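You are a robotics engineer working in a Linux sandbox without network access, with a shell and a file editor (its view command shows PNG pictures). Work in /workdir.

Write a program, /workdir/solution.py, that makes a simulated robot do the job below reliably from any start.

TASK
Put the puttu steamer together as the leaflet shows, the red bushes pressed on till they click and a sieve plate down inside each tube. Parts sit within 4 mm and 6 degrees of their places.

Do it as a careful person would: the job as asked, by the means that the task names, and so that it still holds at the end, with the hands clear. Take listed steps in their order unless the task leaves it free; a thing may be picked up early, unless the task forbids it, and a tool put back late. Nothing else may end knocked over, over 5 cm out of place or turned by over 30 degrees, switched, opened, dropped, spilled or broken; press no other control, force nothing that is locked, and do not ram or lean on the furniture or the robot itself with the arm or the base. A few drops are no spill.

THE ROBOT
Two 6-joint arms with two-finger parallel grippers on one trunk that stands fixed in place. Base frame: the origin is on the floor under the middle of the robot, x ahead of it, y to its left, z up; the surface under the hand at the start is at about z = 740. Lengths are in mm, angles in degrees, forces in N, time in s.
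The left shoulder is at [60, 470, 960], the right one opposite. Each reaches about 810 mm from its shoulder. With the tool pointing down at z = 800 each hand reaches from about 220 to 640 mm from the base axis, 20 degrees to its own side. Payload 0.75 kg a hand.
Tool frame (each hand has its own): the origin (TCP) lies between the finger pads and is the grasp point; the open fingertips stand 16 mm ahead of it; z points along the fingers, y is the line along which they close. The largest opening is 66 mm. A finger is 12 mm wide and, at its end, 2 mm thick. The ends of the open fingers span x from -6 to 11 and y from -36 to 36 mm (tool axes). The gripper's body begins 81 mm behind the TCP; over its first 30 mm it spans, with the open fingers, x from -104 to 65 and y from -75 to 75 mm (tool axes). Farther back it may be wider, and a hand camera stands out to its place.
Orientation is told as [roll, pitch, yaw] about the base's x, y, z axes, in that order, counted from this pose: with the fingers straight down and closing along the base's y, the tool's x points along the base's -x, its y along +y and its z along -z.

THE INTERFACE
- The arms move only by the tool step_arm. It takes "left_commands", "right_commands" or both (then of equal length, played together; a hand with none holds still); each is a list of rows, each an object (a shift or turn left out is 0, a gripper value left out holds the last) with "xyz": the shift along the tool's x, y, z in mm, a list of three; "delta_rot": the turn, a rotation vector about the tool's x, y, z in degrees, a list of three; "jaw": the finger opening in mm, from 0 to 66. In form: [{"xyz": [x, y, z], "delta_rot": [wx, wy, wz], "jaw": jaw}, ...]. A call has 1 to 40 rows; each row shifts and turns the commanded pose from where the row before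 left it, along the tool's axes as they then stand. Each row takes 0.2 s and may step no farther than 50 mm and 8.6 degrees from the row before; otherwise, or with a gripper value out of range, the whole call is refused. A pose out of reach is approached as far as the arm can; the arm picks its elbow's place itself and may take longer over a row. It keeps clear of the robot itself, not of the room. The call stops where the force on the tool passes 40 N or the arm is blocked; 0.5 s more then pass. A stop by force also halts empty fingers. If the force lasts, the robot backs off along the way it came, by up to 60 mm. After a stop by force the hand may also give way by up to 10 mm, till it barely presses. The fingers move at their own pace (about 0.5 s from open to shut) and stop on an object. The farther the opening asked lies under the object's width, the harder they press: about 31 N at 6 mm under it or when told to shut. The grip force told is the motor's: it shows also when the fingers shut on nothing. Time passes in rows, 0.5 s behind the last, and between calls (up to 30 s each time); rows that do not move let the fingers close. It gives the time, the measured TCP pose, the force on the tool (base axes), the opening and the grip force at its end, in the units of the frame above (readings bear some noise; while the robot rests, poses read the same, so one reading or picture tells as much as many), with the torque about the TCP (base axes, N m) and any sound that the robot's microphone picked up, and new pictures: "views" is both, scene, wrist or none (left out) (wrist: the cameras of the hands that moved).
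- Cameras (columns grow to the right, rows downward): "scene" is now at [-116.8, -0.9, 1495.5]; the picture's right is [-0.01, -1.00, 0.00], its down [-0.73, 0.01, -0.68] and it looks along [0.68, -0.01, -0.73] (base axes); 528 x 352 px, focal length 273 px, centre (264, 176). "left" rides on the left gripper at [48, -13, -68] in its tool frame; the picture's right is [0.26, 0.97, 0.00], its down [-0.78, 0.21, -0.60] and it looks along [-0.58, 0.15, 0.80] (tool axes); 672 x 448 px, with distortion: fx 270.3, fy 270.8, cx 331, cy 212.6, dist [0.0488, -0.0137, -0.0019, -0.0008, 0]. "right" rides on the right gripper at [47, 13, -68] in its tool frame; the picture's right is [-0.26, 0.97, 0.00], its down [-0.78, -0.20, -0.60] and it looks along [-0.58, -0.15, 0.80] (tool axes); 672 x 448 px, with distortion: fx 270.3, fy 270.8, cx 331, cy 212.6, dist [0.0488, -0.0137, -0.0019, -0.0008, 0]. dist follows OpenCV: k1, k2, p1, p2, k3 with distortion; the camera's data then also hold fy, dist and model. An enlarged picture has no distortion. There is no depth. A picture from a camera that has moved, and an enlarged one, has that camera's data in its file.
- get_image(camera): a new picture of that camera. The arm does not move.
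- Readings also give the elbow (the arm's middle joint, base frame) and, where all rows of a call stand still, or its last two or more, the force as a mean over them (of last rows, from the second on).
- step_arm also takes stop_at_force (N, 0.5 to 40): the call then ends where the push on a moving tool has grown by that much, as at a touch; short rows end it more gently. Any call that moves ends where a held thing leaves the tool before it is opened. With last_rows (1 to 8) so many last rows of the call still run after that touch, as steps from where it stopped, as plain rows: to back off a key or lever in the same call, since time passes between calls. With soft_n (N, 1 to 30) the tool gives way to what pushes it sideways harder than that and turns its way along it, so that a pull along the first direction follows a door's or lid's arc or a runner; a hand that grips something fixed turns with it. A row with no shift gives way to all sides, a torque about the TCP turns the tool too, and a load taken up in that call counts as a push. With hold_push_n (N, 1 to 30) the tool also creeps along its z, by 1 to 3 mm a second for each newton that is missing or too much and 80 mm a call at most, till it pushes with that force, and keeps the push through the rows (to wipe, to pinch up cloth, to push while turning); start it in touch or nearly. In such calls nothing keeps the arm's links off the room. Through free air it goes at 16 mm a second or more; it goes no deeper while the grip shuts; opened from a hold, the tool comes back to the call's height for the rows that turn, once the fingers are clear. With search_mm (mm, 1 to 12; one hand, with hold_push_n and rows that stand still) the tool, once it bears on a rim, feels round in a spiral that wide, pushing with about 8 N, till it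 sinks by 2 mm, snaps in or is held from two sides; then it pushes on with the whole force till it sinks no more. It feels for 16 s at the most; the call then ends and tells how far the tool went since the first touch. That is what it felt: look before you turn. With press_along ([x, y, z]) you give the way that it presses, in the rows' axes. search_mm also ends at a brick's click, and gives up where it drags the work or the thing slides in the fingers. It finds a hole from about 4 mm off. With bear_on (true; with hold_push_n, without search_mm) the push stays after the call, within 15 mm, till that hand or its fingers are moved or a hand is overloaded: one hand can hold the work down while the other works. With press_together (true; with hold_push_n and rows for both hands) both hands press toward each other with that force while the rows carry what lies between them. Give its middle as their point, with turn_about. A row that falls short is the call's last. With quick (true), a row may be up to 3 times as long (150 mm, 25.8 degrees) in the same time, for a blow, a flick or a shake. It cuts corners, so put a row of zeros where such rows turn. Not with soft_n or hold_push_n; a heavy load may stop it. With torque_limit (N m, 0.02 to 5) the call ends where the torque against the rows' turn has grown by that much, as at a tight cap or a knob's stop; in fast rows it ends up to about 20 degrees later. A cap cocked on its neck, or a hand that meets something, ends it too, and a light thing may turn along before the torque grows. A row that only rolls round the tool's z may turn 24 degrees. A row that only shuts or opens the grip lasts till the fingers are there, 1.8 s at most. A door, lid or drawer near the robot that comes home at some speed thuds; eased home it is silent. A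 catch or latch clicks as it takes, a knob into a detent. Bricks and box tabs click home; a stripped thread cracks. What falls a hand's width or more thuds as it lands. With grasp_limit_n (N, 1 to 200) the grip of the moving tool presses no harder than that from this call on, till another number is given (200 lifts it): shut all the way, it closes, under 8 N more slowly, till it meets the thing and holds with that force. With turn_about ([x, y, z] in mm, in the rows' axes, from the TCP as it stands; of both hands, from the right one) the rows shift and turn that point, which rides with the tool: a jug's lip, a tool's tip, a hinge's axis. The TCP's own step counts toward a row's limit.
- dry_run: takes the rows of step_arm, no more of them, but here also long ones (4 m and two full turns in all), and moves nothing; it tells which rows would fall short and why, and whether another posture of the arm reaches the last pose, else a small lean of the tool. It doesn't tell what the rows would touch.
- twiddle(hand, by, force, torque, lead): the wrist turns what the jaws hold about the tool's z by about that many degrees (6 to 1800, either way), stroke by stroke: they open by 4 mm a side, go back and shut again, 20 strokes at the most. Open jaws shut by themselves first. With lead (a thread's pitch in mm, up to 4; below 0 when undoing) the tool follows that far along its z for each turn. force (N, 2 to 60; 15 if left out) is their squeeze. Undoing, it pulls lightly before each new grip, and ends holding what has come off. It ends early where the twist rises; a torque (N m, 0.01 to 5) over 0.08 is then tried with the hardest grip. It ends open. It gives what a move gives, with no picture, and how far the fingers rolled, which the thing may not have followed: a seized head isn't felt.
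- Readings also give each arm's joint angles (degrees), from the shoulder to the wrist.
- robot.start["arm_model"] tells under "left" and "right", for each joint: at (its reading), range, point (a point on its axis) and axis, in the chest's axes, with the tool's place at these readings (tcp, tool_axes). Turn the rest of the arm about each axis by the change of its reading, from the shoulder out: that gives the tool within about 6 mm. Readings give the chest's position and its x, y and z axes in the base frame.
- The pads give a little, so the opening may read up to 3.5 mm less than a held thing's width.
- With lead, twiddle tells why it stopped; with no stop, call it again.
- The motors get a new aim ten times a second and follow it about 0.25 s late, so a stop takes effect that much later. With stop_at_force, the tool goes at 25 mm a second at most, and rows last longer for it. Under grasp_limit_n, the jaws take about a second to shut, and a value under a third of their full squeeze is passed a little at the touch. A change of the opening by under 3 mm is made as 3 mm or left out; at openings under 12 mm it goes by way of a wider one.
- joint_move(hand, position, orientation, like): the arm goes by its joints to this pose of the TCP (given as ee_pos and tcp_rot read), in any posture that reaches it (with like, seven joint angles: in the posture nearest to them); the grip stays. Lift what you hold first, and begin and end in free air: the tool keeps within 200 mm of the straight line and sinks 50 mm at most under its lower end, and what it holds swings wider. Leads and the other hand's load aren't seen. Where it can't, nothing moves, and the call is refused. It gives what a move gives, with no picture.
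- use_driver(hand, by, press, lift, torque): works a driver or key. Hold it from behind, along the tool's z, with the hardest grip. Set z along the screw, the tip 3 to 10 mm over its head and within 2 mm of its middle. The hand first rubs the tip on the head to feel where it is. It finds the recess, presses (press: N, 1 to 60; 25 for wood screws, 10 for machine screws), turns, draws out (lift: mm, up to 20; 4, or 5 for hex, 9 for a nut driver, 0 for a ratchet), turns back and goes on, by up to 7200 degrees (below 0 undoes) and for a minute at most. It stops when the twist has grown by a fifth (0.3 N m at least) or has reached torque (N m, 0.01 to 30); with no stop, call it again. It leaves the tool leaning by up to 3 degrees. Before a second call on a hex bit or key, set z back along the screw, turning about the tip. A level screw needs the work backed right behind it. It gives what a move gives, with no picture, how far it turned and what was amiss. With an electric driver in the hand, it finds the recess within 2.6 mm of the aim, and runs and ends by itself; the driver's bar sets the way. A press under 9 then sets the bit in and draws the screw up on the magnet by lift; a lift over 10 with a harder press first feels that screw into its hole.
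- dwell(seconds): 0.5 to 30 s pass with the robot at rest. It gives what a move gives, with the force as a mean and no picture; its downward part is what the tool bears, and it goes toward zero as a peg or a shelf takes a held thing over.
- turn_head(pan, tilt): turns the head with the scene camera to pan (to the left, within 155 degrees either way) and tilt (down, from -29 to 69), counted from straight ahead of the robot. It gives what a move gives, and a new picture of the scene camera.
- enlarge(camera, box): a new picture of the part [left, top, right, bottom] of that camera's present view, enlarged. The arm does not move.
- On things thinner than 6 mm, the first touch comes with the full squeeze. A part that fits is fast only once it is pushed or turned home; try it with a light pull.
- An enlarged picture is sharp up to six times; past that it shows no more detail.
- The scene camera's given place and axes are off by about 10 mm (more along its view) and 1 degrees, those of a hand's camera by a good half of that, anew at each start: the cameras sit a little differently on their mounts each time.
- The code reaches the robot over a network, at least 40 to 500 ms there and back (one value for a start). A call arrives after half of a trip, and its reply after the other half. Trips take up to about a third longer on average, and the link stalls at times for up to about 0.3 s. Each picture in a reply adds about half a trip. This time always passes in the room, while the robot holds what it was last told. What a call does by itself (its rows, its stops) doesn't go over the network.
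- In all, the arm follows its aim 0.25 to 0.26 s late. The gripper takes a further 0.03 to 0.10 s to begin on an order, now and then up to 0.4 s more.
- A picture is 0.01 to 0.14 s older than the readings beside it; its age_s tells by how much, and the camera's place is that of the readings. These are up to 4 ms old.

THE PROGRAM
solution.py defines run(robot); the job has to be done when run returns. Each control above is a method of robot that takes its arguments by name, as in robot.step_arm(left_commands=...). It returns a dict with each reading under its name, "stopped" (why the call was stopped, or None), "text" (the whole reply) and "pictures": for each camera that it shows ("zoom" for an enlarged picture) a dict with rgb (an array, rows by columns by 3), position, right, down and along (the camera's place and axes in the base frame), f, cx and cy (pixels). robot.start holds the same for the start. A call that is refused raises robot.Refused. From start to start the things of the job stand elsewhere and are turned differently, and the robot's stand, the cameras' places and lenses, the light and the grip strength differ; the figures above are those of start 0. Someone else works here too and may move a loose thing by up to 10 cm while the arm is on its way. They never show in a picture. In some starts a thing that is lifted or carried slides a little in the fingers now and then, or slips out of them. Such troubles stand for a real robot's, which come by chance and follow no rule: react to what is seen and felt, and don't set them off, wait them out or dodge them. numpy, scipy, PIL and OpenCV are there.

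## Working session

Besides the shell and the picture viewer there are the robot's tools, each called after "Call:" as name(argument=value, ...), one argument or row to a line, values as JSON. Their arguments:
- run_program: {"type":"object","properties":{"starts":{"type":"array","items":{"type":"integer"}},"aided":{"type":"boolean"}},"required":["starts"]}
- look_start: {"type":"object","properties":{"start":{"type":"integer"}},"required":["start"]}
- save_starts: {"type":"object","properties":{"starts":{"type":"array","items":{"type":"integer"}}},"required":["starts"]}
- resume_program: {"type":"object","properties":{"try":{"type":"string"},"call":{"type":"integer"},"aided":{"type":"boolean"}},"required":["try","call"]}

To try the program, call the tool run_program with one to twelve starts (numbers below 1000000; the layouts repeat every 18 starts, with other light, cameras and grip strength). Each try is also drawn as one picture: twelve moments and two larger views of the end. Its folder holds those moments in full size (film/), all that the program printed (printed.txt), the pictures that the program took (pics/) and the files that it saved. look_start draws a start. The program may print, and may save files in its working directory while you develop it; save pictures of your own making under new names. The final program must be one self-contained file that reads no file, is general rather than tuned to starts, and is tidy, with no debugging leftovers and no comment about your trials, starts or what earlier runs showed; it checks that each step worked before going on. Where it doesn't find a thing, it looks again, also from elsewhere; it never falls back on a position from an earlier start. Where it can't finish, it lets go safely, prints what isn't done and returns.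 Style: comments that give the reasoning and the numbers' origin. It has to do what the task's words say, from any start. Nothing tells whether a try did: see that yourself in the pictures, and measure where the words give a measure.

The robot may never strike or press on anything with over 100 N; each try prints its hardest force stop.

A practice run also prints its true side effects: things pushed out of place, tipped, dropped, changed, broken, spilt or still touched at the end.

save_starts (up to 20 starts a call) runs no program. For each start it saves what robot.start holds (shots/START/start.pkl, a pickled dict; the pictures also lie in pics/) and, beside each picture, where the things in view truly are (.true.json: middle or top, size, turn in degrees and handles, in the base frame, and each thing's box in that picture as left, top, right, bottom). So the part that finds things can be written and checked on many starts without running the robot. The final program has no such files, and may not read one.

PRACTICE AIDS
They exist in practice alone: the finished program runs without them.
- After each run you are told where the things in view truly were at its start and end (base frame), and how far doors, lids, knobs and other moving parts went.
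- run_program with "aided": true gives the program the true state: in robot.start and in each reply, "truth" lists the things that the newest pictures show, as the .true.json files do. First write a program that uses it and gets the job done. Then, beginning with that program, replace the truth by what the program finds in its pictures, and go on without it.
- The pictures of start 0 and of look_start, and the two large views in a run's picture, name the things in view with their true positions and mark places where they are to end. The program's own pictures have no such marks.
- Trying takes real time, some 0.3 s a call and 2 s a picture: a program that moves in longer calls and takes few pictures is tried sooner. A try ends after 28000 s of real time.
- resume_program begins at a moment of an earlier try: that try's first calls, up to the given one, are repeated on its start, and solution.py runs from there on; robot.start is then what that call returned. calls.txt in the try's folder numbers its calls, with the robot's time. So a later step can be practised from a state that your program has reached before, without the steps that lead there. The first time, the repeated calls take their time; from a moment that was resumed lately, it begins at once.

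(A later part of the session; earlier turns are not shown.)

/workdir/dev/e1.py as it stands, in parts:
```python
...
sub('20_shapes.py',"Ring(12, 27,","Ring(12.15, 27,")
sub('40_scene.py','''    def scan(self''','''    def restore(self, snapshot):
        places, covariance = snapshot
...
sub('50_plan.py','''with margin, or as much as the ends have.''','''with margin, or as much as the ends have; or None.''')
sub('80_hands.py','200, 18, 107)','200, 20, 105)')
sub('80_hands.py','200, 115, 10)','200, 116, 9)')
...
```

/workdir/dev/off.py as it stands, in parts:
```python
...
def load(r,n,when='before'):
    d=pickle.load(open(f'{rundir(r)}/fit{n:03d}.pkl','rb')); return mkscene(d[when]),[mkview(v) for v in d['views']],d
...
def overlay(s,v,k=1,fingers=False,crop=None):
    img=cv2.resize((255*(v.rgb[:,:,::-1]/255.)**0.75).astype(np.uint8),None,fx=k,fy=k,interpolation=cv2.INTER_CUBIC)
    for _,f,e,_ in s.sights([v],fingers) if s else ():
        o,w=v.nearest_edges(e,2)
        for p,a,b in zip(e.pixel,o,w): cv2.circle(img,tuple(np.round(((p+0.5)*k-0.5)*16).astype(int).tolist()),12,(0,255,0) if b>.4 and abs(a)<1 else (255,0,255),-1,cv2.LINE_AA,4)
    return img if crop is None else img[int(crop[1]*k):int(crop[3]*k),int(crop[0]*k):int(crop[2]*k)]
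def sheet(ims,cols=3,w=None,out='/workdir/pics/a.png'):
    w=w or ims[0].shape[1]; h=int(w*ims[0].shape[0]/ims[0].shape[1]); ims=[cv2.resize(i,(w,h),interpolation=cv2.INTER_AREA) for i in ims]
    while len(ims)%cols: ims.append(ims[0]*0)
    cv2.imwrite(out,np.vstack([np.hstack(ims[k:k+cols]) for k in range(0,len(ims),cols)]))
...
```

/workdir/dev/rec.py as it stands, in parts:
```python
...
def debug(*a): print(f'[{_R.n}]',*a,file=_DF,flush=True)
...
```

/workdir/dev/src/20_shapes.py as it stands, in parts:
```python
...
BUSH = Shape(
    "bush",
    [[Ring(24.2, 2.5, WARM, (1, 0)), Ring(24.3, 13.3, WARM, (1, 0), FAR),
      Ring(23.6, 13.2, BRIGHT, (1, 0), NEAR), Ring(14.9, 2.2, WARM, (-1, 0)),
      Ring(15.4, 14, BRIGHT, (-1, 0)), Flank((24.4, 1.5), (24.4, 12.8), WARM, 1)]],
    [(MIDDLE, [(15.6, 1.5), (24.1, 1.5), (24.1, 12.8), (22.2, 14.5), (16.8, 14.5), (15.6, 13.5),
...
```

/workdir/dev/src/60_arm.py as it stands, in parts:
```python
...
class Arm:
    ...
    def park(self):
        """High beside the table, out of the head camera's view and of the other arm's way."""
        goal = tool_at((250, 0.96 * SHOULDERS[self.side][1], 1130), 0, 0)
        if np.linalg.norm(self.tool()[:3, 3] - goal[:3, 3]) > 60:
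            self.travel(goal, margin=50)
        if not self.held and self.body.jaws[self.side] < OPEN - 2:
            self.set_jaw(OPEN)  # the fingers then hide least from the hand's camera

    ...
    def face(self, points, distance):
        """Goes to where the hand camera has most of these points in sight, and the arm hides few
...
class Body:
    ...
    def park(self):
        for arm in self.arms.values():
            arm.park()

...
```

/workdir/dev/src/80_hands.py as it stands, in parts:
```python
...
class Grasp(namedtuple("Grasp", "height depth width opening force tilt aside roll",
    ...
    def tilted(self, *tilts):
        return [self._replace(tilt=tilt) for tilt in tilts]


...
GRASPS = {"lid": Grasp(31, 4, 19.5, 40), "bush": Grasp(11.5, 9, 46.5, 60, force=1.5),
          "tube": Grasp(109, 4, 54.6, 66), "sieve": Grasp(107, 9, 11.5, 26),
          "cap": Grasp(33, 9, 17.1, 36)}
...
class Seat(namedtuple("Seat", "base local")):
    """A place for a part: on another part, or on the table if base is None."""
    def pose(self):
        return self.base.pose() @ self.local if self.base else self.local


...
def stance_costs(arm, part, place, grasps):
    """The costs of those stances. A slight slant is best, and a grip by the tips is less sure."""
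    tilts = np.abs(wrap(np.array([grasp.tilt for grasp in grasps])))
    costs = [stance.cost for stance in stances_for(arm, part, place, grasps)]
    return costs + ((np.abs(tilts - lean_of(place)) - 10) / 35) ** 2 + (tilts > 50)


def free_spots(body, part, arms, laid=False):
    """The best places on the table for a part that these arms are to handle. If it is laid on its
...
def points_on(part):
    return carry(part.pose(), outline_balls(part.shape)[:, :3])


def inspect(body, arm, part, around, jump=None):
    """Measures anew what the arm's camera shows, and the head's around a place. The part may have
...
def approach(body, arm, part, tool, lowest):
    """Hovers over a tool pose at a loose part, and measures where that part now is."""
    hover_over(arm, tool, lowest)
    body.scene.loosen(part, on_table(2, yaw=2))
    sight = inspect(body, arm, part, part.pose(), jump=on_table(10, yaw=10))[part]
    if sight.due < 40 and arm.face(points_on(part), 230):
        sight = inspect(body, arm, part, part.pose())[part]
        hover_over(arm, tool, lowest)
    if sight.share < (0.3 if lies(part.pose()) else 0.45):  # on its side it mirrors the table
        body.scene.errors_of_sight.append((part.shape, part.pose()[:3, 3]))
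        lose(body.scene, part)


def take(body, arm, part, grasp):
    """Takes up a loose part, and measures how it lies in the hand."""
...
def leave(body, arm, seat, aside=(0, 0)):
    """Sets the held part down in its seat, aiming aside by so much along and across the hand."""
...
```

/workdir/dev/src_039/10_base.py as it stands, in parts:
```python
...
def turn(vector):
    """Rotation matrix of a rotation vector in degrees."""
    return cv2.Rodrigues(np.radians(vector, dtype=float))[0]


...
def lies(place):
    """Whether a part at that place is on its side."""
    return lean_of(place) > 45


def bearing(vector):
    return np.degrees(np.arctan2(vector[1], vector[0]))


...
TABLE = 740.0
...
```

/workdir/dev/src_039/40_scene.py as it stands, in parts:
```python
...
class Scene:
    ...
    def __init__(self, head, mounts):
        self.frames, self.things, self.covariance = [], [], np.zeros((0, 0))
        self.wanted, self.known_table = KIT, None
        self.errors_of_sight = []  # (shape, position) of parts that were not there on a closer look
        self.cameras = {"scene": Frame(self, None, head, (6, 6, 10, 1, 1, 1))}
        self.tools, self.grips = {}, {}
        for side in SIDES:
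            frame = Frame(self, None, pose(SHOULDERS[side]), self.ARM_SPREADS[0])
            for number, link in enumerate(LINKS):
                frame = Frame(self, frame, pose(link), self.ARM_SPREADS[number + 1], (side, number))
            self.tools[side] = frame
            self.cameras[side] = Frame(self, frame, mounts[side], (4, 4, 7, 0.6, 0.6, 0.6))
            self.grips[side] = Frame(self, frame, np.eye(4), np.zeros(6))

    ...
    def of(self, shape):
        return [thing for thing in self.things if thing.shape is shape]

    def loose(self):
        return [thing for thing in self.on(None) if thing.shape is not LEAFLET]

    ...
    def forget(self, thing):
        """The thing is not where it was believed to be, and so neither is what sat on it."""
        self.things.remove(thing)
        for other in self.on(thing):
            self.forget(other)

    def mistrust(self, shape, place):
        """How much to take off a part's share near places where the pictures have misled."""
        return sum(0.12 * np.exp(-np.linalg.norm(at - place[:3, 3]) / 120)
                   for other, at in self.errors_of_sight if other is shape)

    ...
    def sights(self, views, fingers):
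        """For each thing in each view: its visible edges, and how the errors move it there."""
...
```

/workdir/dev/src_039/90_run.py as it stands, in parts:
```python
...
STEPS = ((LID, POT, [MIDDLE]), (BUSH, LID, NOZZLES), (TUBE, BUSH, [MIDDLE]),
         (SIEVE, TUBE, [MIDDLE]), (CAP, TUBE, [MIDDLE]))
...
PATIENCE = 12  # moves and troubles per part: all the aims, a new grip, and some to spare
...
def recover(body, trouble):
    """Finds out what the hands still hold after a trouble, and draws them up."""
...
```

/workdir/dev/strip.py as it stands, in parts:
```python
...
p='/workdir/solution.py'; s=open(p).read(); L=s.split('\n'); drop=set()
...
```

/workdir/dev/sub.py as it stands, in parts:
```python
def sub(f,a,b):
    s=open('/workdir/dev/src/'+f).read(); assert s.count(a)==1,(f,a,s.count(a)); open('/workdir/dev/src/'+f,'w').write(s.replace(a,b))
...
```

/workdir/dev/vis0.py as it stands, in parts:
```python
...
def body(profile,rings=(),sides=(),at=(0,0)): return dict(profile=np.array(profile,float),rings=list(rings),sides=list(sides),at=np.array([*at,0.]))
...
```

```bash
cd /workdir/dev && python3 - <<'E'
from sub import *
sub('40_scene.py','''        self.errors_of_sight = []  # (shape, position) of parts that were not there on a closer look''',
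'''        self.errors_of_sight = []  # (shape, place) of parts that were not there on a closer look''')
sub('40_scene.py','''        return sum(0.12 * np.exp(-np.linalg.norm(at - place[:3, 3]) / 120)
                   for other, at in self.errors_of_sight if other is shape)''','''        return sum(0.12 * np.exp(-np.linalg.norm((at - place)[:3, 3]) / 120)
                   for other, at in self.errors_of_sight
                   if other is shape and lies(at) == lies(place))''')
sub('80_hands.py','''errors_of_sight.append((part.shape, part.pose()[:3, 3]))''','''errors_of_sight.append((part.shape, part.pose()))''')
E
cat > edge.py <<'E'


# ---- bushes are stood on edge on purpose, then forgotten
_rng=np.random.default_rng(); STEPS=STEPS[:2]; PATIENCE=9
_as0=assemble
def assemble(body):
    scene=body.scene
    scene.known_table=cv2.convexHull(np.float32([p.pose()[:2,3] for p in scene.loose()]))
    arm=body.arms['left']
    for part in scene.of(BUSH)[:2]:
        G=GRASPS['bush'].tilted(43,55); tk=stance_costs(arm,part,part.pose(),G); O=[]
        for place in free_spots(body,part,[arm])+free_spots(body,part,[arm],laid=True)[::3]:
            for a in _rng.uniform(0,360,4):
                P=pose((*place[:2,3],TABLE),turn(a*Z))@BUSH.rest; c=tk+stance_costs(arm,part,P,G)
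                if c.min()<25: O.append((P,G[c.argmin()]))
        if not O: debug('no edge place'); continue
        P,g=O[_rng.integers(len(O))]; debug('EDGE',P[:3,3],bearing(P[:,2]),g.tilt)
        try: body.park(); take(body,arm,part,g); leave(body,arm,Seat(None,P))
        except Trouble as t: recover(body,t)
        arm.trying=None
    for part in scene.of(BUSH):
        if lies(part.pose()):
            for k in range(2):
                if arm.face(points_on(part)+_rng.normal(0,30,3)*(1,1,0),[330,260][k]): inspect(body,arm,part,part.pose())
    for part in scene.of(BUSH):
        if not part.parent: scene.forget(part)
    _as0(body)
_seek0=seek
def seek(body):
    r=_seek0(body); debug('truth',[(np.round(x['centre']).tolist(),x.get('tilt')) for x in _R.truth if 'bush' in x['name']]); return r
E
./build.sh edge; cat brief.py
```

```text
import sys,re,glob
import numpy as np
for r in sys.argv[1:]:
  for d in sorted(glob.glob(f'/workdir/runs/*{r}*')):
    print('==',d.split('/')[-1]); out=''
    for l in open(d+'/debug.txt'):
        m=re.match(r'\[(\d+)\] (.*)',l)
        if not m: continue
        n,t=m.groups()
        if t.startswith('route'):
            w=re.sub(r'[\[\]]',' ',t).split(); out+=f"\n{n} {w[1]}({w[2][:-1]},{w[3][:-1]}) c{w[4]} {w[5][0]}{w[6]}{'>T' if w[-1]=='740.' else ''}"
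        elif t.startswith('fit'):
            e=re.search(r'err\[([^\]]*)\] true tilt (\d+).*lean ([\d.]+)',t); s=re.search(r'\*\w+:([\d.]+)/(\d+)',t)
            if e: v=np.array(e[1].split(),float); out+=f" |{t.split()[0][3:]} {np.hypot(*v[:2]):.1f} {e[2]}/{float(e[3]):.0f} {s[1][1:] if s and s[1][0]=='0' else '1' if s else '-'}"
        elif t.startswith('pressed'): out+=' P'+t.split()[1]
        elif t.startswith('rests'): out+=' R'+t.split()[-1]
        elif t.startswith('TROUBLE'): out+=' !!'+t[8:70]
        elif 'heard' in t: out+=' '+t[10:30].upper()
        elif t.startswith(('unseen','jumped')) or t.startswith('detect') and int(n)>100 or 'Traceback' in t: out+=' ['+re.sub(r'Sight|np.float64|due=|found=|(?<=\.\d)\d+|[()]','',t)[:60]+']'
    print(out.strip())
```

Call:
run_program(
  starts=[3,6,8,16],
  aided=true,
)

```text
start 3: the program ran to its end; ended at 1234 s after 887 calls; force stops 0; side effects: none; picture: runs/042_start3/film.png
truly, at the start (base frame, mm): steamer pot middle [380.0, 67.0, 780.0], turned 101.0 degrees; nozzle lid middle [430.0, 333.0, 762.0], turned -21.0 degrees; puttu tube middle [617.0, -10.0, 803.0], turned -162.0 degrees; sieve plate middle [453.0, -354.0, 797.0], turned 4.0 degrees; vented cap middle [495.0, -149.0, 760.0], turned -166.0 degrees; puttu tube middle [387.0, -157.0, 803.0], turned -150.0 degrees; sieve plate middle [322.0, -258.0, 797.0], turned -27.0 degrees; vented cap middle [513.0, -263.0, 760.0], turned -19.0 degrees; puttu tube middle [717.0, -130.0, 803.0], turned 32.0 degrees; sieve plate middle [257.0, -379.0, 797.0], turned 4.0 degrees; vented cap middle [343.0, -403.0, 760.0], turned -23.0 degrees; rubber bush middle [272.0, 220.0, 747.0], turned 8.0 degrees; rubber bush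 middle [273.0, 294.0, 747.0], turned 105.0 degrees; rubber bush middle [236.0, 405.0, 747.0], turned 24.0 degrees; leaflet middle [700.0, 278.0, 873.0], turned -97.0 degrees
truly, at the end (base frame, mm): steamer pot middle [380.0, 67.0, 780.0], turned 101.0 degrees; nozzle lid middle [379.0, 68.0, 834.0], turned -55.0 degrees; puttu tube middle [617.0, -10.0, 803.0], turned -162.0 degrees; sieve plate middle [453.0, -354.0, 797.0], turned 4.0 degrees; vented cap middle [495.0, -149.0, 760.0], turned -166.0 degrees; puttu tube middle [387.0, -157.0, 803.0], turned -150.0 degrees; sieve plate middle [322.0, -258.0, 797.0], turned -27.0 degrees; vented cap middle [513.0, -263.0, 760.0], turned -19.0 degrees; puttu tube middle [717.0, -130.0, 803.0], turned 32.0 degrees; sieve plate middle [257.0, -379.0, 797.0], turned 4.0 degrees; vented cap middle [343.0, -403.0, 760.0], turned -23.0 degrees; rubber bush middle [336.0, 88.0, 832.0], turned 19.0 degrees; rubber bush middle [383.0, 21.0, 832.0], turned -101.0 degrees; rubber bush middle [418.0, 95.0, 832.0], turned 14.0 degrees
the left arm stopped: stopped in row 17 (left hand): the held thing left the tool; the commanded pose is now the measured one
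the bush is not where it was
not in place: tube (3 of 3), cap (3 of 3), sieve (3 of 3)
cpu 334 calls 887 MB 314

start 6: the program ran to its end; ended at 1192 s after 823 calls; force stops 0; side effects: puttu bush1 is still touched; picture: runs/042_start6/film.png
truly, at the start (base frame, mm): steamer pot middle [394.0, 66.0, 780.0], turned 87.0 degrees; nozzle lid middle [441.0, 320.0, 762.0], turned -168.0 degrees; puttu tube middle [447.0, -94.0, 803.0], turned -127.0 degrees; sieve plate middle [321.0, -391.0, 797.0], turned -88.0 degrees; vented cap middle [433.0, -394.0, 760.0], turned 3.0 degrees; puttu tube middle [638.0, -341.0, 803.0], turned -158.0 degrees; sieve plate middle [599.0, -158.0, 797.0], turned -151.0 degrees; vented cap middle [229.0, -6.0, 760.0], turned 158.0 degrees; puttu tube middle [391.0, -238.0, 803.0], turned 157.0 degrees; sieve plate middle [286.0, -128.0, 797.0], turned 85.0 degrees; vented cap middle [233.0, -242.0, 760.0], turned -151.0 degrees; rubber bush middle [210.0, 173.0, 747.0], turned 138.0 degrees; rubber bush middle [273.0, 251.0, 747.0], turned 90.0 degrees; rubber bush middle [209.0, 351.0, 747.0], turned 37.0 degrees; leaflet middle [672.0, 270.0, 873.0], turned -95.0 degrees
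truly, at the end (base frame, mm): steamer pot middle [394.0, 66.0, 780.0], turned 87.0 degrees; nozzle lid middle [394.0, 66.0, 834.0], turned 134.0 degrees; puttu tube middle [447.0, -94.0, 803.0], turned -127.0 degrees; sieve plate middle [321.0, -391.0, 797.0], turned -88.0 degrees; vented cap middle [433.0, -394.0, 760.0], turned 3.0 degrees; puttu tube middle [638.0, -341.0, 803.0], turned -158.0 degrees; sieve plate middle [599.0, -158.0, 797.0], turned -151.0 degrees; vented cap middle [229.0, -6.0, 760.0], turned 158.0 degrees; puttu tube middle [391.0, -238.0, 803.0], turned 157.0 degrees; sieve plate middle [286.0, -128.0, 797.0], turned 85.0 degrees; vented cap middle [233.0, -242.0, 760.0], turned -151.0 degrees; rubber bush middle [382.0, 107.0, 931.0], turned -164.0 degrees; rubber bush middle [439.0, 53.0, 832.0], turned 125.0 degrees; leaflet middle [672.0, 270.0, 873.0], turned -95.0 degrees
the left arm stopped: stopped in row 9 (left hand): the held thing left the tool; the commanded pose is now the measured one
the left arm stopped: stopped in row 1 (left hand): the held thing left the tool; the commanded pose is now the measured one
the left arm stopped: out of reach
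EXC ValueError('setting an array element with a sequence. The requested array has an inhomogeneous shape after 1 dimensions. The detected shape was (2,) + inhomogeneous part.')
cpu 317 calls 823 MB 280

start 8: the program ran to its end; ended at 380 s after 248 calls; force stops 0; side effects: puttu bush2 is still touched; picture: runs/042_start8/film.png
truly, at the start (base frame, mm): steamer pot middle [455.0, 150.0, 780.0], turned -95.0 degrees; nozzle lid middle [473.0, 416.0, 762.0], turned -73.0 degrees; puttu tube middle [414.0, -17.0, 803.0], turned 17.0 degrees; sieve plate middle [506.0, -2.0, 797.0], turned -161.0 degrees; vented cap middle [290.0, 9.0, 760.0], turned 114.0 degrees; puttu tube middle [555.0, -91.0, 803.0], turned 7.0 degrees; sieve plate middle [442.0, -113.0, 797.0], turned 162.0 degrees; vented cap middle [332.0, -319.0, 760.0], turned -128.0 degrees; puttu tube middle [449.0, -244.0, 803.0], turned 16.0 degrees; sieve plate middle [695.0, -179.0, 797.0], turned 19.0 degrees; vented cap middle [243.0, -108.0, 760.0], turned 114.0 degrees; rubber bush middle [275.0, 286.0, 747.0], turned -60.0 degrees; rubber bush middle [238.0, 397.0, 747.0], turned -102.0 degrees; rubber bush middle [372.0, 574.0, 747.0], turned -180.0 degrees
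truly, at the end (base frame, mm): steamer pot middle [455.0, 150.0, 780.0], turned -95.0 degrees; nozzle lid middle [473.0, 416.0, 762.0], turned -73.0 degrees; puttu tube middle [414.0, -17.0, 803.0], turned 17.0 degrees; sieve plate middle [506.0, -2.0, 797.0], turned -161.0 degrees; vented cap middle [290.0, 9.0, 760.0], turned 114.0 degrees; puttu tube middle [555.0, -91.0, 803.0], turned 7.0 degrees; sieve plate middle [442.0, -113.0, 797.0], turned 162.0 degrees; vented cap middle [332.0, -319.0, 760.0], turned -128.0 degrees; puttu tube middle [449.0, -244.0, 803.0], turned 16.0 degrees; sieve plate middle [695.0, -179.0, 797.0], turned 19.0 degrees; vented cap middle [243.0, -108.0, 760.0], turned 114.0 degrees; rubber bush middle [277.0, 181.0, 764.0], turned 110.0 degrees; rubber bush middle [238.0, 397.0, 747.0], turned -102.0 degrees; rubber bush middle [276.0, 213.0, 924.0], turned 116.0 degrees
the bush slipped out of the fingers
EXC TypeError("'NoneType' object is not subscriptable")
cpu 33 calls 248 MB 282

start 16: the program ran to its end; ended at 1684 s after 1031 calls; force stops 0; side effects: none; picture: runs/042_start16/film.png
truly, at the start (base frame, mm): steamer pot middle [499.0, 77.0, 780.0], turned -88.0 degrees; nozzle lid middle [542.0, 322.0, 762.0], turned -108.0 degrees; puttu tube middle [536.0, -118.0, 803.0], turned -77.0 degrees; sieve plate middle [538.0, -314.0, 797.0], turned 76.0 degrees; vented cap middle [317.0, -21.0, 760.0], turned 174.0 degrees; puttu tube middle [431.0, -226.0, 803.0], turned 87.0 degrees; sieve plate middle [349.0, -293.0, 797.0], turned 99.0 degrees; vented cap middle [412.0, -102.0, 760.0], turned -71.0 degrees; puttu tube middle [548.0, -232.0, 803.0], turned -67.0 degrees; sieve plate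 middle [693.0, -274.0, 797.0], turned 66.0 degrees; vented cap middle [296.0, -400.0, 760.0], turned 179.0 degrees; rubber bush middle [338.0, 87.0, 747.0], turned -93.0 degrees; rubber bush middle [413.0, 498.0, 747.0], turned 47.0 degrees; rubber bush middle [367.0, 353.0, 747.0], turned -41.0 degrees
truly, at the end (base frame, mm): steamer pot middle [499.0, 77.0, 780.0], turned -88.0 degrees; nozzle lid middle [499.0, 77.0, 834.0], turned -152.0 degrees; puttu tube middle [536.0, -118.0, 803.0], turned -77.0 degrees; sieve plate middle [538.0, -314.0, 797.0], turned 76.0 degrees; vented cap middle [317.0, -21.0, 760.0], turned 174.0 degrees; puttu tube middle [431.0, -226.0, 803.0], turned 87.0 degrees; sieve plate middle [349.0, -293.0, 797.0], turned 99.0 degrees; vented cap middle [412.0, -102.0, 760.0], turned -71.0 degrees; puttu tube middle [548.0, -232.0, 803.0], turned -67.0 degrees; sieve plate middle [693.0, -274.0, 797.0], turned 66.0 degrees; vented cap middle [296.0, -400.0, 760.0], turned 179.0 degrees; rubber bush middle [521.0, 35.0, 832.0], turned -154.0 degrees; rubber bush middle [370.0, 467.0, 747.0], turned 47.0 degrees; rubber bush middle [524.0, 116.0, 832.0], turned 70.0 degrees
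the bush is not where it was
the bush is not where it was
the bush is not where it was
the bush is not where it was
the bush is not where it was
the bush is not where it was
the bush is not where it was
the bush is not where it was
the bush is not where it was
not in place: bush (1 of 3), tube (3 of 3), cap (3 of 3), sieve (3 of 3)
cpu 736 calls 1031 MB 391
```

```bash
cd /workdir; for s in 6 8; do grep -A14 Traceback runs/042_start$s/debug.txt | tail -12 | cut -c1-170; tail -8 runs/042_start$s/debug.txt | cut -c1-170; done; for s in 3 6 8 16; do echo == $s; grep -E "EDGE|route|TROUBLE|detect .* bush|truth|width|rests|fit[0-9]+ bush|heard" runs/042_start$s/debug.txt | awk -F'[][]' '$2>100' | sed -E 's/true tilt/tt/; s/foot \[[^]]*\]//; s/ +/ /g; s/the left arm stopped: //' | cut -c1-125 | head -42; done
```

```text
         ~~~~^^^^
  File "solution.py", line 1966, in run
    assemble(body)
    ~~~~~~~~^^^^^^
  File "solution.py", line 2095, in assemble
    _as0(body)
    ~~~~^^^^^^
  File "solution.py", line 1941, in assemble
    advance(body, *step)
    ~~~~~~~^^^^^^^^^^^^^
  File "solution.py", line 1876, in advance
    leave(body, arm, seat, AIMS[arm.misses])
    return _wrapreduction(a, np.minimum, 'min', axis, None, out,
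                          keepdims=keepdims, initial=initial, where=where)
    return ufunc.reduce(obj, axis, dtype, out, **passkwargs)
           ~~~~~~~~~~~~^^^^^^^^^^^^^^^^^^^^^^^^^^^^^^^^^^^^^
ValueError: setting an array element with a sequence. The requested array has an inhomogeneous shape after 1 dimensions. The detected shape was (2,) + inhomogeneous part.

         ~~~~^^^^
  File "solution.py", line 1966, in run
    assemble(body)
    ~~~~~~~~^^^^^^
  File "solution.py", line 2090, in assemble
    if lies(part.pose()):
            ~~~~~~~~~^^
  File "solution.py", line 504, in pose
    return self.chain(joints)[-1][1]
           ~~~~~~~~~~^^^^^^^^
  File "solution.py", line 496, in chain
    chain = self.parent.chain(joints) if self.parent else []
    chain = self.parent.chain(joints) if self.parent else []
            ~~~~~~~~~~~~~~~~~^^^^^^^^
  [Previous line repeated 4 more times]
  File "solution.py", line 500, in chain
    above = above @ pose(rotation=turn(joints[side][number] * AXES[number]))
                                       ~~~~~~^^^^^^
TypeError: 'NoneType' object is not subscriptable

== 3
[103] fit23 bush err[ 0.7 -0.3 0.6] tt 0 lean 0.1 z 740.0 | *bush:0.75/328 sieve:0.22/22
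[116] fit24 bush err[ 0.7 -0.5 0.6] tt 0 lean 0.0 z 740.0 | *bush:0.46/171 bush:0.29/51
[122] width 47.5 off [-1.11 -1.21 -0.31]
[131] fit25 bush err[ 0.1 -0.8 -0.1] tt 0 lean 0.5 z 784.3 | *bush:0.71/218
[137] fit26 bush err[ 0.1 -0.3 0.2] tt 90 lean 91.6 z 810.2 | *bush:0.53/78
[149] rests at 0.0
[159] fit27 bush err[-0.3 -0.4 0.4] tt 90 lean 90.0 z 764.3 | *bush:0.47/105
[159] EDGE [267.78 311.29 764.4 ] -118.76383654665023 55
[166] fit28 bush err[ 1. -0.6 0.7] tt 0 lean 0.2 z 740.1 | *bush:0.75/299 pot:0.13/17
[179] fit29 bush err[ 0.9 -0.7 0.7] tt 0 lean 0.2 z 740.1 | *bush:0.66/131 lid:0.09/11
[183] width 44.0 off [-0.67 0.29 -0.71]
[192] fit30 bush err[ 0.1 -1.1 0.3] tt 0 lean 0.7 z 784.7 | *bush:0.78/137 pot:0.06/18
[197] fit31 bush err[ 1.2 1.9 -1.2] tt 89 lean 88.6 z 806.5 | *bush:0.95/19
[209] rests at -0.6
[219] fit32 bush err[ 2. 1.5 -0.4] tt 90 lean 90.3 z 763.5 | *bush:0.55/65
[224] fit33 bush err[-0.3 -0.5 0.5] tt 90 lean 90.0 z 764.3 | *bush:0.47/78
[229] fit34 bush err[-0.3 -0.5 0.4] tt 90 lean 90.1 z 764.3 | *bush:0.50/84 bush:0.00/19
[234] fit35 bush err[ 2. 1.6 -0.4] tt 90 lean 90.2 z 763.5 | leaflet:0.46/13 *bush:0.51/87
[239] fit36 bush err[ 2.1 1.6 -0.4] tt 90 lean 90.1 z 763.4 | *bush:0.53/91 pot:0.28/46
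[249] detect scene bush 1.0 [503. 192.] True
[249] detect scene bush 0.99 [261. 295.] True
[249] detect scene bush 0.94 [232. 406.] False
[249] truth [([509.0, 185.0, 764.0], 90), ([270.0, 302.0, 764.0], 90), ([236.0, 405.0, 747.0], 0)]
[249] route lid [425. 333.] 0.4 left 31 0 [373. 67. 812.]
[277] width 19.2 off [ 0.32 -0.52 -1.5 ]
[306] rests at -0.5
[318] route bush [231. 405.] 15.7 left 11.5 25 [412. 94. 824.]
[323] fit44 bush err[ 1.3 -0.3 0.6] tt 0 lean 0.1 z 740.0 | *bush:0.75/293
[336] fit45 bush err[ 1.4 -0.3 0.6] tt 0 lean 0.1 z 739.9 | bush:0.45/29 *bush:0.74/223
[342] width 47.5 off [ 0.72 -0.05 -0.41]
[351] fit46 bush err[ 1.4 -0.2 0.2] tt 0 lean 0.2 z 784.6 | sieve:0.00/12 *bush:0.74/282
[352] TROUBLE stopped in row 17 (left hand): the held thing left the tool; the commanded pose is now the measured one
[365] detect scene bush 0.99 [350. 280.] True
[365] truth [([509.0, 185.0, 764.0], 90), ([270.0, 302.0, 764.0], 90), ([374.0, 290.0, 747.0], 180)]
[365] route bush [350. 279.] LYING 5.3 left 11.5 -44 [390. 360. 740.]
[370] fit49 bush err[-11.1 -7.3 17.5] tt 180 lean 90.0 z 764.3 | *bush:0.16/159
[370] TROUBLE the bush is not where it was
[386] detect scene bush 0.99 [368. 288.] False
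[386] truth [([509.0, 185.0, 764.0], 90), ([270.0, 302.0, 764.0], 90), ([374.0, 290.0, 747.0], 180)]
[386] route bush [368. 289.] 4.7 left 11.5 0 [412. 94. 824.]
[391] fit52 bush err[ 0.6 -0.6 0.7] tt 180 lean 0.1 z 740.0 | *bush:0.87/315
[404] fit53 bush err[ 0.7 -0.6 0.6] tt 180 lean 0.2 z 739.9 | bush:0.31/29 *bush:0.84/236
== 6
[107] detect left bush 0.99 [207. 355.] False
[111] detect left bush 1.0 [207. 178.] False
[111] EDGE [261.85 238.71 764.4 ] 65.6081190380803 43
[117] fit26 bush err[ 0.3 -0. 0.6] tt 0 lean 0.1 z 739.9 | *bush:0.90/242
[130] fit27 bush err[0.4 0. 0.6] tt 0 lean 0.1 z 739.9 | *bush:0.44/221
[135] width 47.6 off [-0.35 0.3 -0.72]
[144] fit28 bush err[ 0.4 -0.3 0.6] tt 0 lean 1.3 z 784.9 | *bush:0.63/281 bush:0.02/44
[150] fit29 bush err[0.3 0. 1.1] tt 89 lean 90.7 z 810.0 | *bush:0.62/118 bush:0.08/133
[162] rests at 0.2
[172] fit30 bush err[0.4 0.8 0.6] tt 90 lean 90.0 z 764.4 | *bush:0.59/127 bush:0.04/203
[172] EDGE [263.37 333.5 764.4 ] -27.840655376662536 43
[179] fit31 bush err[1. 0.8 0.7] tt 0 lean 0.1 z 740.0 | *bush:0.92/50 bush:0.09/76
[194] fit32 bush err[1.1 0.9 0.6] tt 0 lean 0.1 z 739.9 | *bush:0.54/223
[200] width 47.6 off [-0.37 -0.75 -0.67]
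[209] fit33 bush err[1.1 0.2 0.3] tt 0 lean 0.7 z 784.6 | *bush:0.57/241 bush:0.10/10
[214] fit34 bush err[ 2.9 -1.3 0.9] tt 92 lean 89.7 z 807.7 | *bush:0.33/81
[226] rests at 0.5
[236] fit35 bush err[2.2 0.1 0.4] tt 90 lean 90.0 z 764.3 | *bush:0.59/93
[241] fit36 bush err[1.4 1.3 0.4] tt 90 lean 90.3 z 764.3 | *bush:0.58/90 bush:0.44/57 bush:0.03/111
[246] fit37 bush err[1.5 1.4 0.4] tt 90 lean 90.3 z 764.3 | *bush:0.67/122 bush:0.43/61 bush:0.04/136
[251] fit38 bush err[2.7 0.4 0.2] tt 90 lean 90.0 z 764.1 | *bush:0.47/57 bush:0.09/76
[256] fit39 bush err[2.9 0.4 0.2] tt 90 lean 90.0 z 764.1 | *bush:0.45/60 bush:0.08/82
[266] detect scene bush 1.0 [264. 336.] True
[266] detect scene bush 1.0 [269. 253.] True
[274] detect left bush 0.76 [210. 290.] True
[274] truth [([198.0, 269.0, 747.0], 0), ([266.0, 243.0, 764.0], 90), ([269.0, 333.0, 764.0], 90)]
[275] route lid [441. 319.] 0.3 left 31 6 [392. 66. 812.]
[303] width 19.4 off [ 0.72 -0.04 -0.3 ]
[313] TROUBLE stopped in row 9 (left hand): the held thing left the tool; the commanded pose is now the measured one
[334] detect left bush 0.78 [210. 288.] True
[334] truth [([198.0, 269.0, 747.0], 0), ([266.0, 243.0, 764.0], 90), ([269.0, 333.0, 764.0], 90)]
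[335] route lid [442. 275.] 0.4 left 31 6 [392. 66. 812.]
[364] width 19.4 off [-1.45 -0.18 -0.63]
[393] rests at 0.1
[405] route bush [264. 336.] LYING 6.0 left 11.5 44 [420. 270. 740.]
[410] fit56 bush err[2.8 0.4 0.2] tt 90 lean 90.0 z 764.1 | *bush:0.55/84 bush:0.14/66
[423] fit57 bush err[2.8 0.4 0.2] tt 90 lean 90.0 z 764.1 | *bush:0.63/62 bush:0.23/19
[435] width 45.8 off [ 0.66 -0.06 -0.09]
[444] fit58 bush err[ 2.8 -0. 1.8] tt 90 lean 92.4 z 811.0 | *bush:0.83/41 bush:0.16/40
[449] fit59 bush err[ 0.6 -0.7 0.7] tt 3 lean 1.4 z 784.1 | tube:0.07/13 tube:0.37/28 *bush:0.55/215
[461] rests at 0.7
[471] fit60 bush err[ 1.1 -1.1 0.6] tt 0 lean 0.0 z 740.0 | tube:0.44/13 tube:0.36/29 *bush:0.94/202
== 8
[145] EDGE [267.14 183.7 764.4 ] 19.53346302354545 55
[151] fit34 bush err[1.5 0.5 0.5] tt 0 lean 0.2 z 740.0 | cap:0.33/12 *bush:0.75/300
[163] fit35 bush err[1.4 0.4 0.5] tt 0 lean 0.1 z 740.0 | *bush:0.67/138
[168] width 47.4 off [-1.32 -0.35 -0.17]
[177] fit36 bush err[ 2.7 1.3 -1.6] tt 0 lean 1.6 z 782.9 | *bush:0.76/209
[182] fit37 bush err[0.4 1.7 0.8] tt 88 lean 90.1 z 819.9 | *bush:0.52/103
[195] rests at -0.1
[205] fit38 bush err[0.3 0.2 0.7] tt 90 lean 90.0 z 764.7 | *bush:0.50/108
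[205] EDGE [295.07 288.33 764.4 ] 99.45575718284546 55
[212] fit39 bush err[ 1.8 -1.3 0.3] tt 0 lean 0.1 z 739.8 | sieve:0.11/20 *bush:0.68/272 pot:0.45/59
[225] fit40 bush err[ 1.8 -1.4 0.3] tt 0 lean 0.1 z 739.8 | lid:0.44/119 *bush:0.75/136 tube:0.22/18 tube:0.19/20 pot:0.44/41
[229] width 47.4 off [-0.63 -0.35 0.18]
[231] TROUBLE the bush slipped out of the fingers
[243] fit41 bush err[ 0.4 -0.2 0.4] tt 90 lean 90.2 z 764.5 | *bush:0.64/72 bush:0.27/60 tube:0.00/17
[248] fit42 bush err[ 0.4 -0.6 0.4] tt 90 lean 90.4 z 764.5 | *bush:0.68/100 bush:0.13/39
== 16
[184] EDGE [367.69 222.59 764.4 ] -131.9012262907111 43
[190] fit43 bush err[2.2 0.9 0.7] tt 0 lean 0.1 z 739.9 | *bush:0.74/205
[203] fit44 bush err[2.2 1. 0.7] tt 0 lean 0.1 z 739.9 | *bush:0.57/193
[208] width 45.0 off [-0.69 1.76 0.25]
[217] fit45 bush err[ 2. 0.9 -0.3] tt 0 lean 0.4 z 783.9 | *bush:0.58/94
[223] fit46 bush err[ 2.3 1. -1.6] tt 89 lean 84.1 z 807.4 | *bush:0.56/31
[235] rests at 0.5
[245] fit47 bush err[2.2 0.9 0.5] tt 90 lean 90.0 z 764.3 | *bush:0.63/54
[245] EDGE [360.67 367.47 764.4 ] -95.13594325099412 55
[252] fit48 bush err[0.2 1.5 0.7] tt 0 lean 0.2 z 740.0 | *bush:0.85/179
[266] fit49 bush err[0.3 1.4 0.6] tt 0 lean 0.2 z 739.9 | *bush:0.60/138
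[270] width 47.1 off [ 0.76 -0.4 0.1 ]
[279] fit50 bush err[ 1.3 1.3 -0.3] tt 0 lean 1.5 z 784.0 | *bush:0.68/193
[284] fit51 bush err[ 4.8 3.7 -5.5] tt 88 lean 86.8 z 804.9 | bush:0.47/43 *bush:0.93/28
[295] rests at -0.0
[305] fit52 bush err[2.5 2.4 0.3] tt 90 lean 90.0 z 764.1 | *bush:0.47/47
[310] fit53 bush err[2.1 1. 0.5] tt 90 lean 89.9 z 764.3 | *bush:0.62/94
[315] fit54 bush err[2. 0.9 0.5] tt 90 lean 89.9 z 764.2 | *bush:0.63/97
[320] fit55 bush err[2.1 2. 0.2] tt 90 lean 90.0 z 764.0 | *bush:0.51/75
[325] fit56 bush err[2. 1.9 0.2] tt 90 lean 89.9 z 763.9 | *bush:0.52/80 pot:0.49/70
[335] detect scene bush 1.0 [391. 478.] True
[335] detect scene bush 1.0 [360. 212.] True
[335] detect scene bush 1.0 [357. 367.] True
[335] truth [([362.0, 360.0, 764.0], 90), ([413.0, 498.0, 747.0], 0), ([367.0, 221.0, 764.0], 90)]
[335] route lid [537. 319.] 0.4 left 31 15 [493. 74. 812.]
[363] width 19.5 off [-0.22 -0.41 -0.34]
[392] rests at -0.4
[404] route bush [358. 213.] LYING 5.2 left 11.5 -44 [330. 180. 740.]
[409] fit64 bush err[1.5 0.7 0.4] tt 90 lean 90.1 z 764.2 | pot:0.06/10 *bush:0.84/113
[422] fit65 bush err[1.3 0.6 0.3] tt 90 lean 90.0 z 764.1 | *bush:0.66/137
[435] width 44.0 off [-0.31 -0.23 -1.18]
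[444] fit66 bush err[1.7 0.7 0.8] tt 90 lean 91.7 z 808.8 | *bush:0.51/175
[449] fit67 bush err[0.8 0.2 0.1] tt 178 lean 1.2 z 790.4 | *bush:0.51/209 bush:0.36/25
[461] rests at 0.3
[471] fit68 bush err[ 1. -0.1 0.8] tt 180 lean 0.0 z 740.0 | *bush:0.84/196 bush:0.35/23
[473] route bush [330. 180.] 6.6 left 11.5 11 [520. 113. 823.]
[478] fit69 bush err[0.7 0.3 1. ] tt 180 lean 0.1 z 740.3 | pot:0.15/13 *bush:0.84/311
[491] fit70 bush err[0.8 0.3 1. ] tt 180 lean 0.2 z 740.3 | lid:0.43/28 *bush:0.85/246
[496] width 47.4 off [ 1.31 0.97 -0.36]
[505] fit71 bush err[ 0.6 1.1 -0.3] tt 180 lean 1.3 z 786.0 | pot:0.17/12 *bush:0.83/248
[510] fit72 bush err[ 0.7 -0.4 -0.7] tt 179 lean 0.9 z 893.6 | tube:0.38/55 sieve:0.00/12 *bush:0.57/290
[526] rests at 1.7
```

```bash
cd /workdir && F='s/true tilt/tt/; s/foot \[[^]]*\]//; s/ +/ /g; s/the left arm stopped: //'; echo 16; grep -E "route|TROUBLE|detect .* bush|truth|width|fit[0-9]+ bush|jumped" runs/042_start16/debug.txt | awk -F'[][]' '$2>560' | sed -E "$F" | cut -c1-135 | grep -v truth | head -34; echo 6; grep -B22 Traceback runs/042_start6/debug.txt | sed -E "$F"| cut -c1-260; tail -12 runs/042_start6/replies.txt | cut -c1-90; echo 8; sed -n '226,236p' <(awk '{a[$1]=$0} END{for(i=1;i<=250;i++) print a[i]}' runs/042_start8/replies.txt) | cut -c1-100
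```

```text
16
[564] fit75 bush err[ 1.3 -0. -1.6] tt 180 lean 0.2 z 822.6 | tube:0.44/27 *bush:0.58/302
[566] route bush [359. 366.] LYING 5.3 left 11.5 -44 [360. 330. 740.]
[571] fit76 bush err[2.5 1.4 0.3] tt 90 lean 89.8 z 764.0 | bush:0.46/126 *bush:0.81/85
[584] fit77 bush err[2.4 1.4 0.3] tt 90 lean 89.8 z 764.0 | bush:0.18/65 *bush:0.76/140
[597] width 47.4 off [-0.5 0.03 0.02]
[606] fit78 bush err[1.9 1.7 0.5] tt 90 lean 88.0 z 809.0 | *bush:0.62/163
[611] fit79 bush err[2. 0.9 0. ] tt 4 lean 1.9 z 786.3 | bush:0.44/133 *bush:0.64/297
[633] fit80 bush err[1.5 0.7 0.8] tt 0 lean 0.1 z 740.1 | bush:0.48/133 *bush:0.87/294
[635] route bush [361. 330.] 7.9 left 11.5 25 [516. 32. 823.]
[640] fit81 bush err[1.4 0.7 0.7] tt 0 lean 0.1 z 740.0 | *bush:0.82/333
[653] fit82 bush err[1.4 0.7 0.7] tt 0 lean 0.1 z 740.0 | lid:0.03/23 *bush:0.63/236
[659] width 47.4 off [-0.31 -0.53 -0.63]
[668] fit83 bush err[1.8 0.7 0.5] tt 0 lean 0.3 z 783.8 | *bush:0.71/302
[673] fit84 bush err[ 0.9 -0.3 -0.6] tt 1 lean 1.2 z 892.7 | *bush:0.64/224
[703] fit85 bush err[ 0.7 -0.4 -1.6] tt 0 lean 0.2 z 823.7 | tube:0.44/18 *bush:0.62/284
[708] fit86 bush err[ 0.7 -0.5 -1.6] tt 0 lean 0.4 z 823.7 | tube:0.33/18 bush:0.49/129 *bush:0.61/277
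[731] fit87 bush err[ 0.3 -0.2 -1.4] tt 0 lean 0.3 z 822.9 | *bush:0.60/276
[733] route bush [393. 479.] LYING 6.2 left 11.5 -44 [360. 330. 740.]
[738] fit88 bush err[ -8.4 -11.2 17.3] tt 0 lean 90.0 z 764.1 | *bush:0.39/126
[751] fit89 bush err[ -8.4 -11.2 17.3] tt 0 lean 90.0 z 764.1 | *bush:0.06/134
[751] TROUBLE the bush is not where it was
[767] detect scene bush 1.0 [391. 477.] True
[767] route bush [392. 479.] LYING 6.2 left 11.5 44 [360. 210. 740.]
[772] fit92 bush err[ -8.8 -11.3 17.6] tt 0 lean 90.0 z 764.3 | *bush:0.46/108
[785] fit93 bush err[34.2 19.7 17.6] tt 0 lean 90.0 z 764.4 | *bush:0.03/59
[785] TROUBLE the bush is not where it was
[801] detect scene bush 1.0 [349. 449.] True
[801] route bush [350. 449.] LYING 7.3 left 11.5 -44 [360. 330. 740.]
[806] fit96 bush err[ -8. -10.1 17.6] tt 0 lean 90.1 z 764.4 | *bush:0.32/131
[819] fit97 bush err[ -8. -10.1 17.7] tt 0 lean 90.1 z 764.4 | *bush:0.07/138
[819] TROUBLE the bush is not where it was
[835] detect scene bush 1.0 [350. 448.] True
[835] route bush [351. 449.] LYING 7.3 left 11.5 44 [360. 210. 740.]
[840] fit100 bush err[-7.8 -9.9 17.6] tt 0 lean 90.1 z 764.3 | *bush:0.36/110
6
[744] fit81 bush err[ 2.1 -0.2 61.9] tt 162 lean 0.8 z 893.2 | *bush:0.07/113
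[745] >> stopped in row 1 (left hand): the held thing left the tool; the commanded pose is now the measured one
[745] TROUBLE stopped in row 1 (left hand): the held thing left the tool; the commanded pose is now the measured one
[763] unseen bush [212. 288.] Sight(due=np.float64(23.0), found=np.float64(1.0144128799438477))
[770] at seat? bush 0.8942516119410303 [ 0.52 -0.62 7.64] 20.515694699631236
[770] sits bush [ 0.52 -0.62 7.64] 20.5
[774] detect left bush 0.68 [196. 500.] True
[774] truth [([198.0, 269.0, 747.0], 0), ([380.0, 111.0, 839.0], 162), ([439.0, 53.0, 832.0], 0)]
[775] route bush [384. 112.] 10.8 left 11.5 43 [380. 112. 824.]
[780] fit106 bush err[ 4. 0. -4.1] tt 162 lean 21.8 z 827.6 | 
[785] fit107 bush err[ 1.2 -0.5 -0.8] tt 162 lean 20.1 z 830.8 | *bush:0.90/252 bush:0.08/19
[800] fit108 bush err[ 1.4 -0.5 -0.7] tt 162 lean 20.7 z 831.0 | *bush:0.22/193
[805] width 48.4 off [-0.78 -0.03 -0.78]
[815] fit109 bush err[ 0.6 -0.5 0.4] tt 162 lean 20.6 z 890.0 | *bush:0.30/178
[815] WRIST step 304 min pitch 7
[816] >> left hand out of reach, approached as far as the arm can: row 7 (row 7: joint 4, 6 at its end (1 is at the shoulder); short by 2.0 mm and 4.0 degrees)
[816] TROUBLE out of reach
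[817] WRIST step 2 min pitch 6
[819] WRIST step 1 min pitch 6
[820] WRIST step 3 min pitch 4
[821] WRIST step 12 min pitch 1
[822] WRIST step 105 min pitch 0
[823] Traceback (most recent call last):
810 step_arm t=1177.9 l:[371.4, 117.7, 895.8] F[-0.3, 0.6, -4.2] w48.4 g3.9 r:[251.7, -453
811 step_arm t=1178.8 l:[371.9, 117.7, 900.9] F[-0.4, 0.5, -3.2] w48.4 g3.9 r:[251.7, -453
812 dwell t=1180.0 l:[372.6, 117.8, 902.0] F[-0.1, -1.3, -4.6] w48.4 g3.5 r:[251.7, -453.4
815 dwell t=1181.7 l:[372.9, 117.5, 902.7] F[-0.4, -0.2, -3.1] w48.4 g3.9 r:[251.7, -453.4
816 step_arm t=1184.7 l:[379.3, 118.9, 899.4] F[1.3, -2.7, -4.3] w48.4 g3.8 r:[251.7, -453
817 dwell t=1186.4 l:[379.4, 119.1, 899.6] F[1.7, -1.3, -4.3] w48.4 g3.9 r:[251.7, -453.4,
818 joint_move t=1187.3 l:[379.9, 119.6, 899.9] F[1.6, -0.9, -1.7] w48.4 g3.0 r:[251.7, -4
819 step_arm t=1188.2 l:[379.4, 119.5, 904.9] F[-0.2, 0.3, -2.9] w48.4 g3.2 r:[251.7, -453
820 step_arm t=1189.1 l:[379.3, 119.2, 908.1] F[0.1, -0.5, -4.7] w48.4 g3.4 r:[251.7, -453
821 step_arm t=1189.9 l:[378.8, 119.1, 916.7] F[-0.4, -0.9, -3.0] w48.4 g3.6 r:[251.7, -45
822 step_arm t=1190.8 l:[377.6, 119.4, 931.5] F[-0.3, 0.4, -3.5] w48.4 g3.5 r:[251.7, -453
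823 step_arm t=1191.7 l:[379.0, 116.2, 941.2] F[-0.3, -0.2, -4.6] w48.4 g3.4 r:[251.7, -45
8
226 step_arm t=354.9 l:[381.8, 584.4, 774.8] F[-3.3, -2.1, 3.2] w60.2 g0.1 r:[251.4, -451.6, 1135.8]
227 step_arm t=355.8 l:[382.0, 584.4, 772.3] F[-2.7, -1.2, 2.8] w60.2 g0.1 r:[251.4, -451.6, 1135.8]
228 step_arm t=356.6 l:[381.7, 584.5, 769.1] F[-3.0, -2.4, 2.9] w60.2 g0.0 r:[251.4, -451.6, 1135.8]
229 step_arm t=358.3 l:[382.2, 585.2, 768.9] F[-3.6, -3.4, 2.6] w47.4 g0.9 r:[251.4, -451.6, 1135.8]
230 step_arm t=359.4 l:[382.4, 586.1, 772.4] F[3.6, 3.6, -4.7] w47.4 g0.6 r:[251.4, -451.6, 1135.8] 
231 step_arm t=360.7 l:[382.5, 585.6, 777.8] F[3.5, 3.8, -4.6] w43.0 g10.4 r:[251.4, -451.6, 1135.8]
232 dwell t=362.4 l:[382.3, 585.4, 778.0] F[3.2, 3.8, -3.7] w44.0 g4.2 r:[251.4, -451.6, 1135.9] F[0
233 joint_move t=363.3 l:[382.1, 585.9, 778.0] F[3.2, 3.7, -2.3] w44.6 g3.5 r:[251.4, -451.6, 1135.9
234 step_arm t=364.2 l:[381.9, 586.5, 782.6] F[3.0, 2.7, -3.7] w44.6 g4.3 r:[251.3, -451.4, 1135.8] 
235 step_arm t=365.0 l:[382.6, 585.9, 786.2] F[2.9, 2.6, -5.1] w44.6 g4.5 r:[251.3, -451.4, 1135.8] 
236 step_arm t=365.9 l:[382.1, 585.0, 794.6] F[3.6, 3.6, -4.2] w44.6 g4.0 r:[251.3, -451.4, 1135.8] 
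```

```bash
cd /workdir/dev && grep -h -B0 -E "width" ../runs/038*/debug.txt | awk '$3<8{print}' | head; cat > t5.py <<'E'
from off import *
ims=[]
for r,ns in (('042_start3',(27,32,33,35)),('042_start6',(30,36,37,56)),('042_start16',(52,53,64,76))):
  for n in ns:
    s,vs,d=load(r,n,'after')
    for v in vs:
        best=None
        for _,f,e,_ in s.sights([v],False):
            if f.shape is BUSH and lies(f.pose(v.joints)) and (best is None or len(e)>len(best)): best=e
        if best is None: continue
        c=(best.pixel.min(0)+best.pixel.max(0))/2; h=max(np.ptp(best.pixel,axis=0).max()*.7,25)
        x0,y0=np.clip(c-h,0,v.size-2*h); 
        ims.append(cv2.resize(overlay(s,v,3,crop=(x0,y0,x0+2*h,y0+2*h)),(260,260),interpolation=cv2.INTER_AREA))
sheet(ims[:24],6)
E
python3 t5.py
```

```text
--
--
--
--
--
--
--
--
--
--
```

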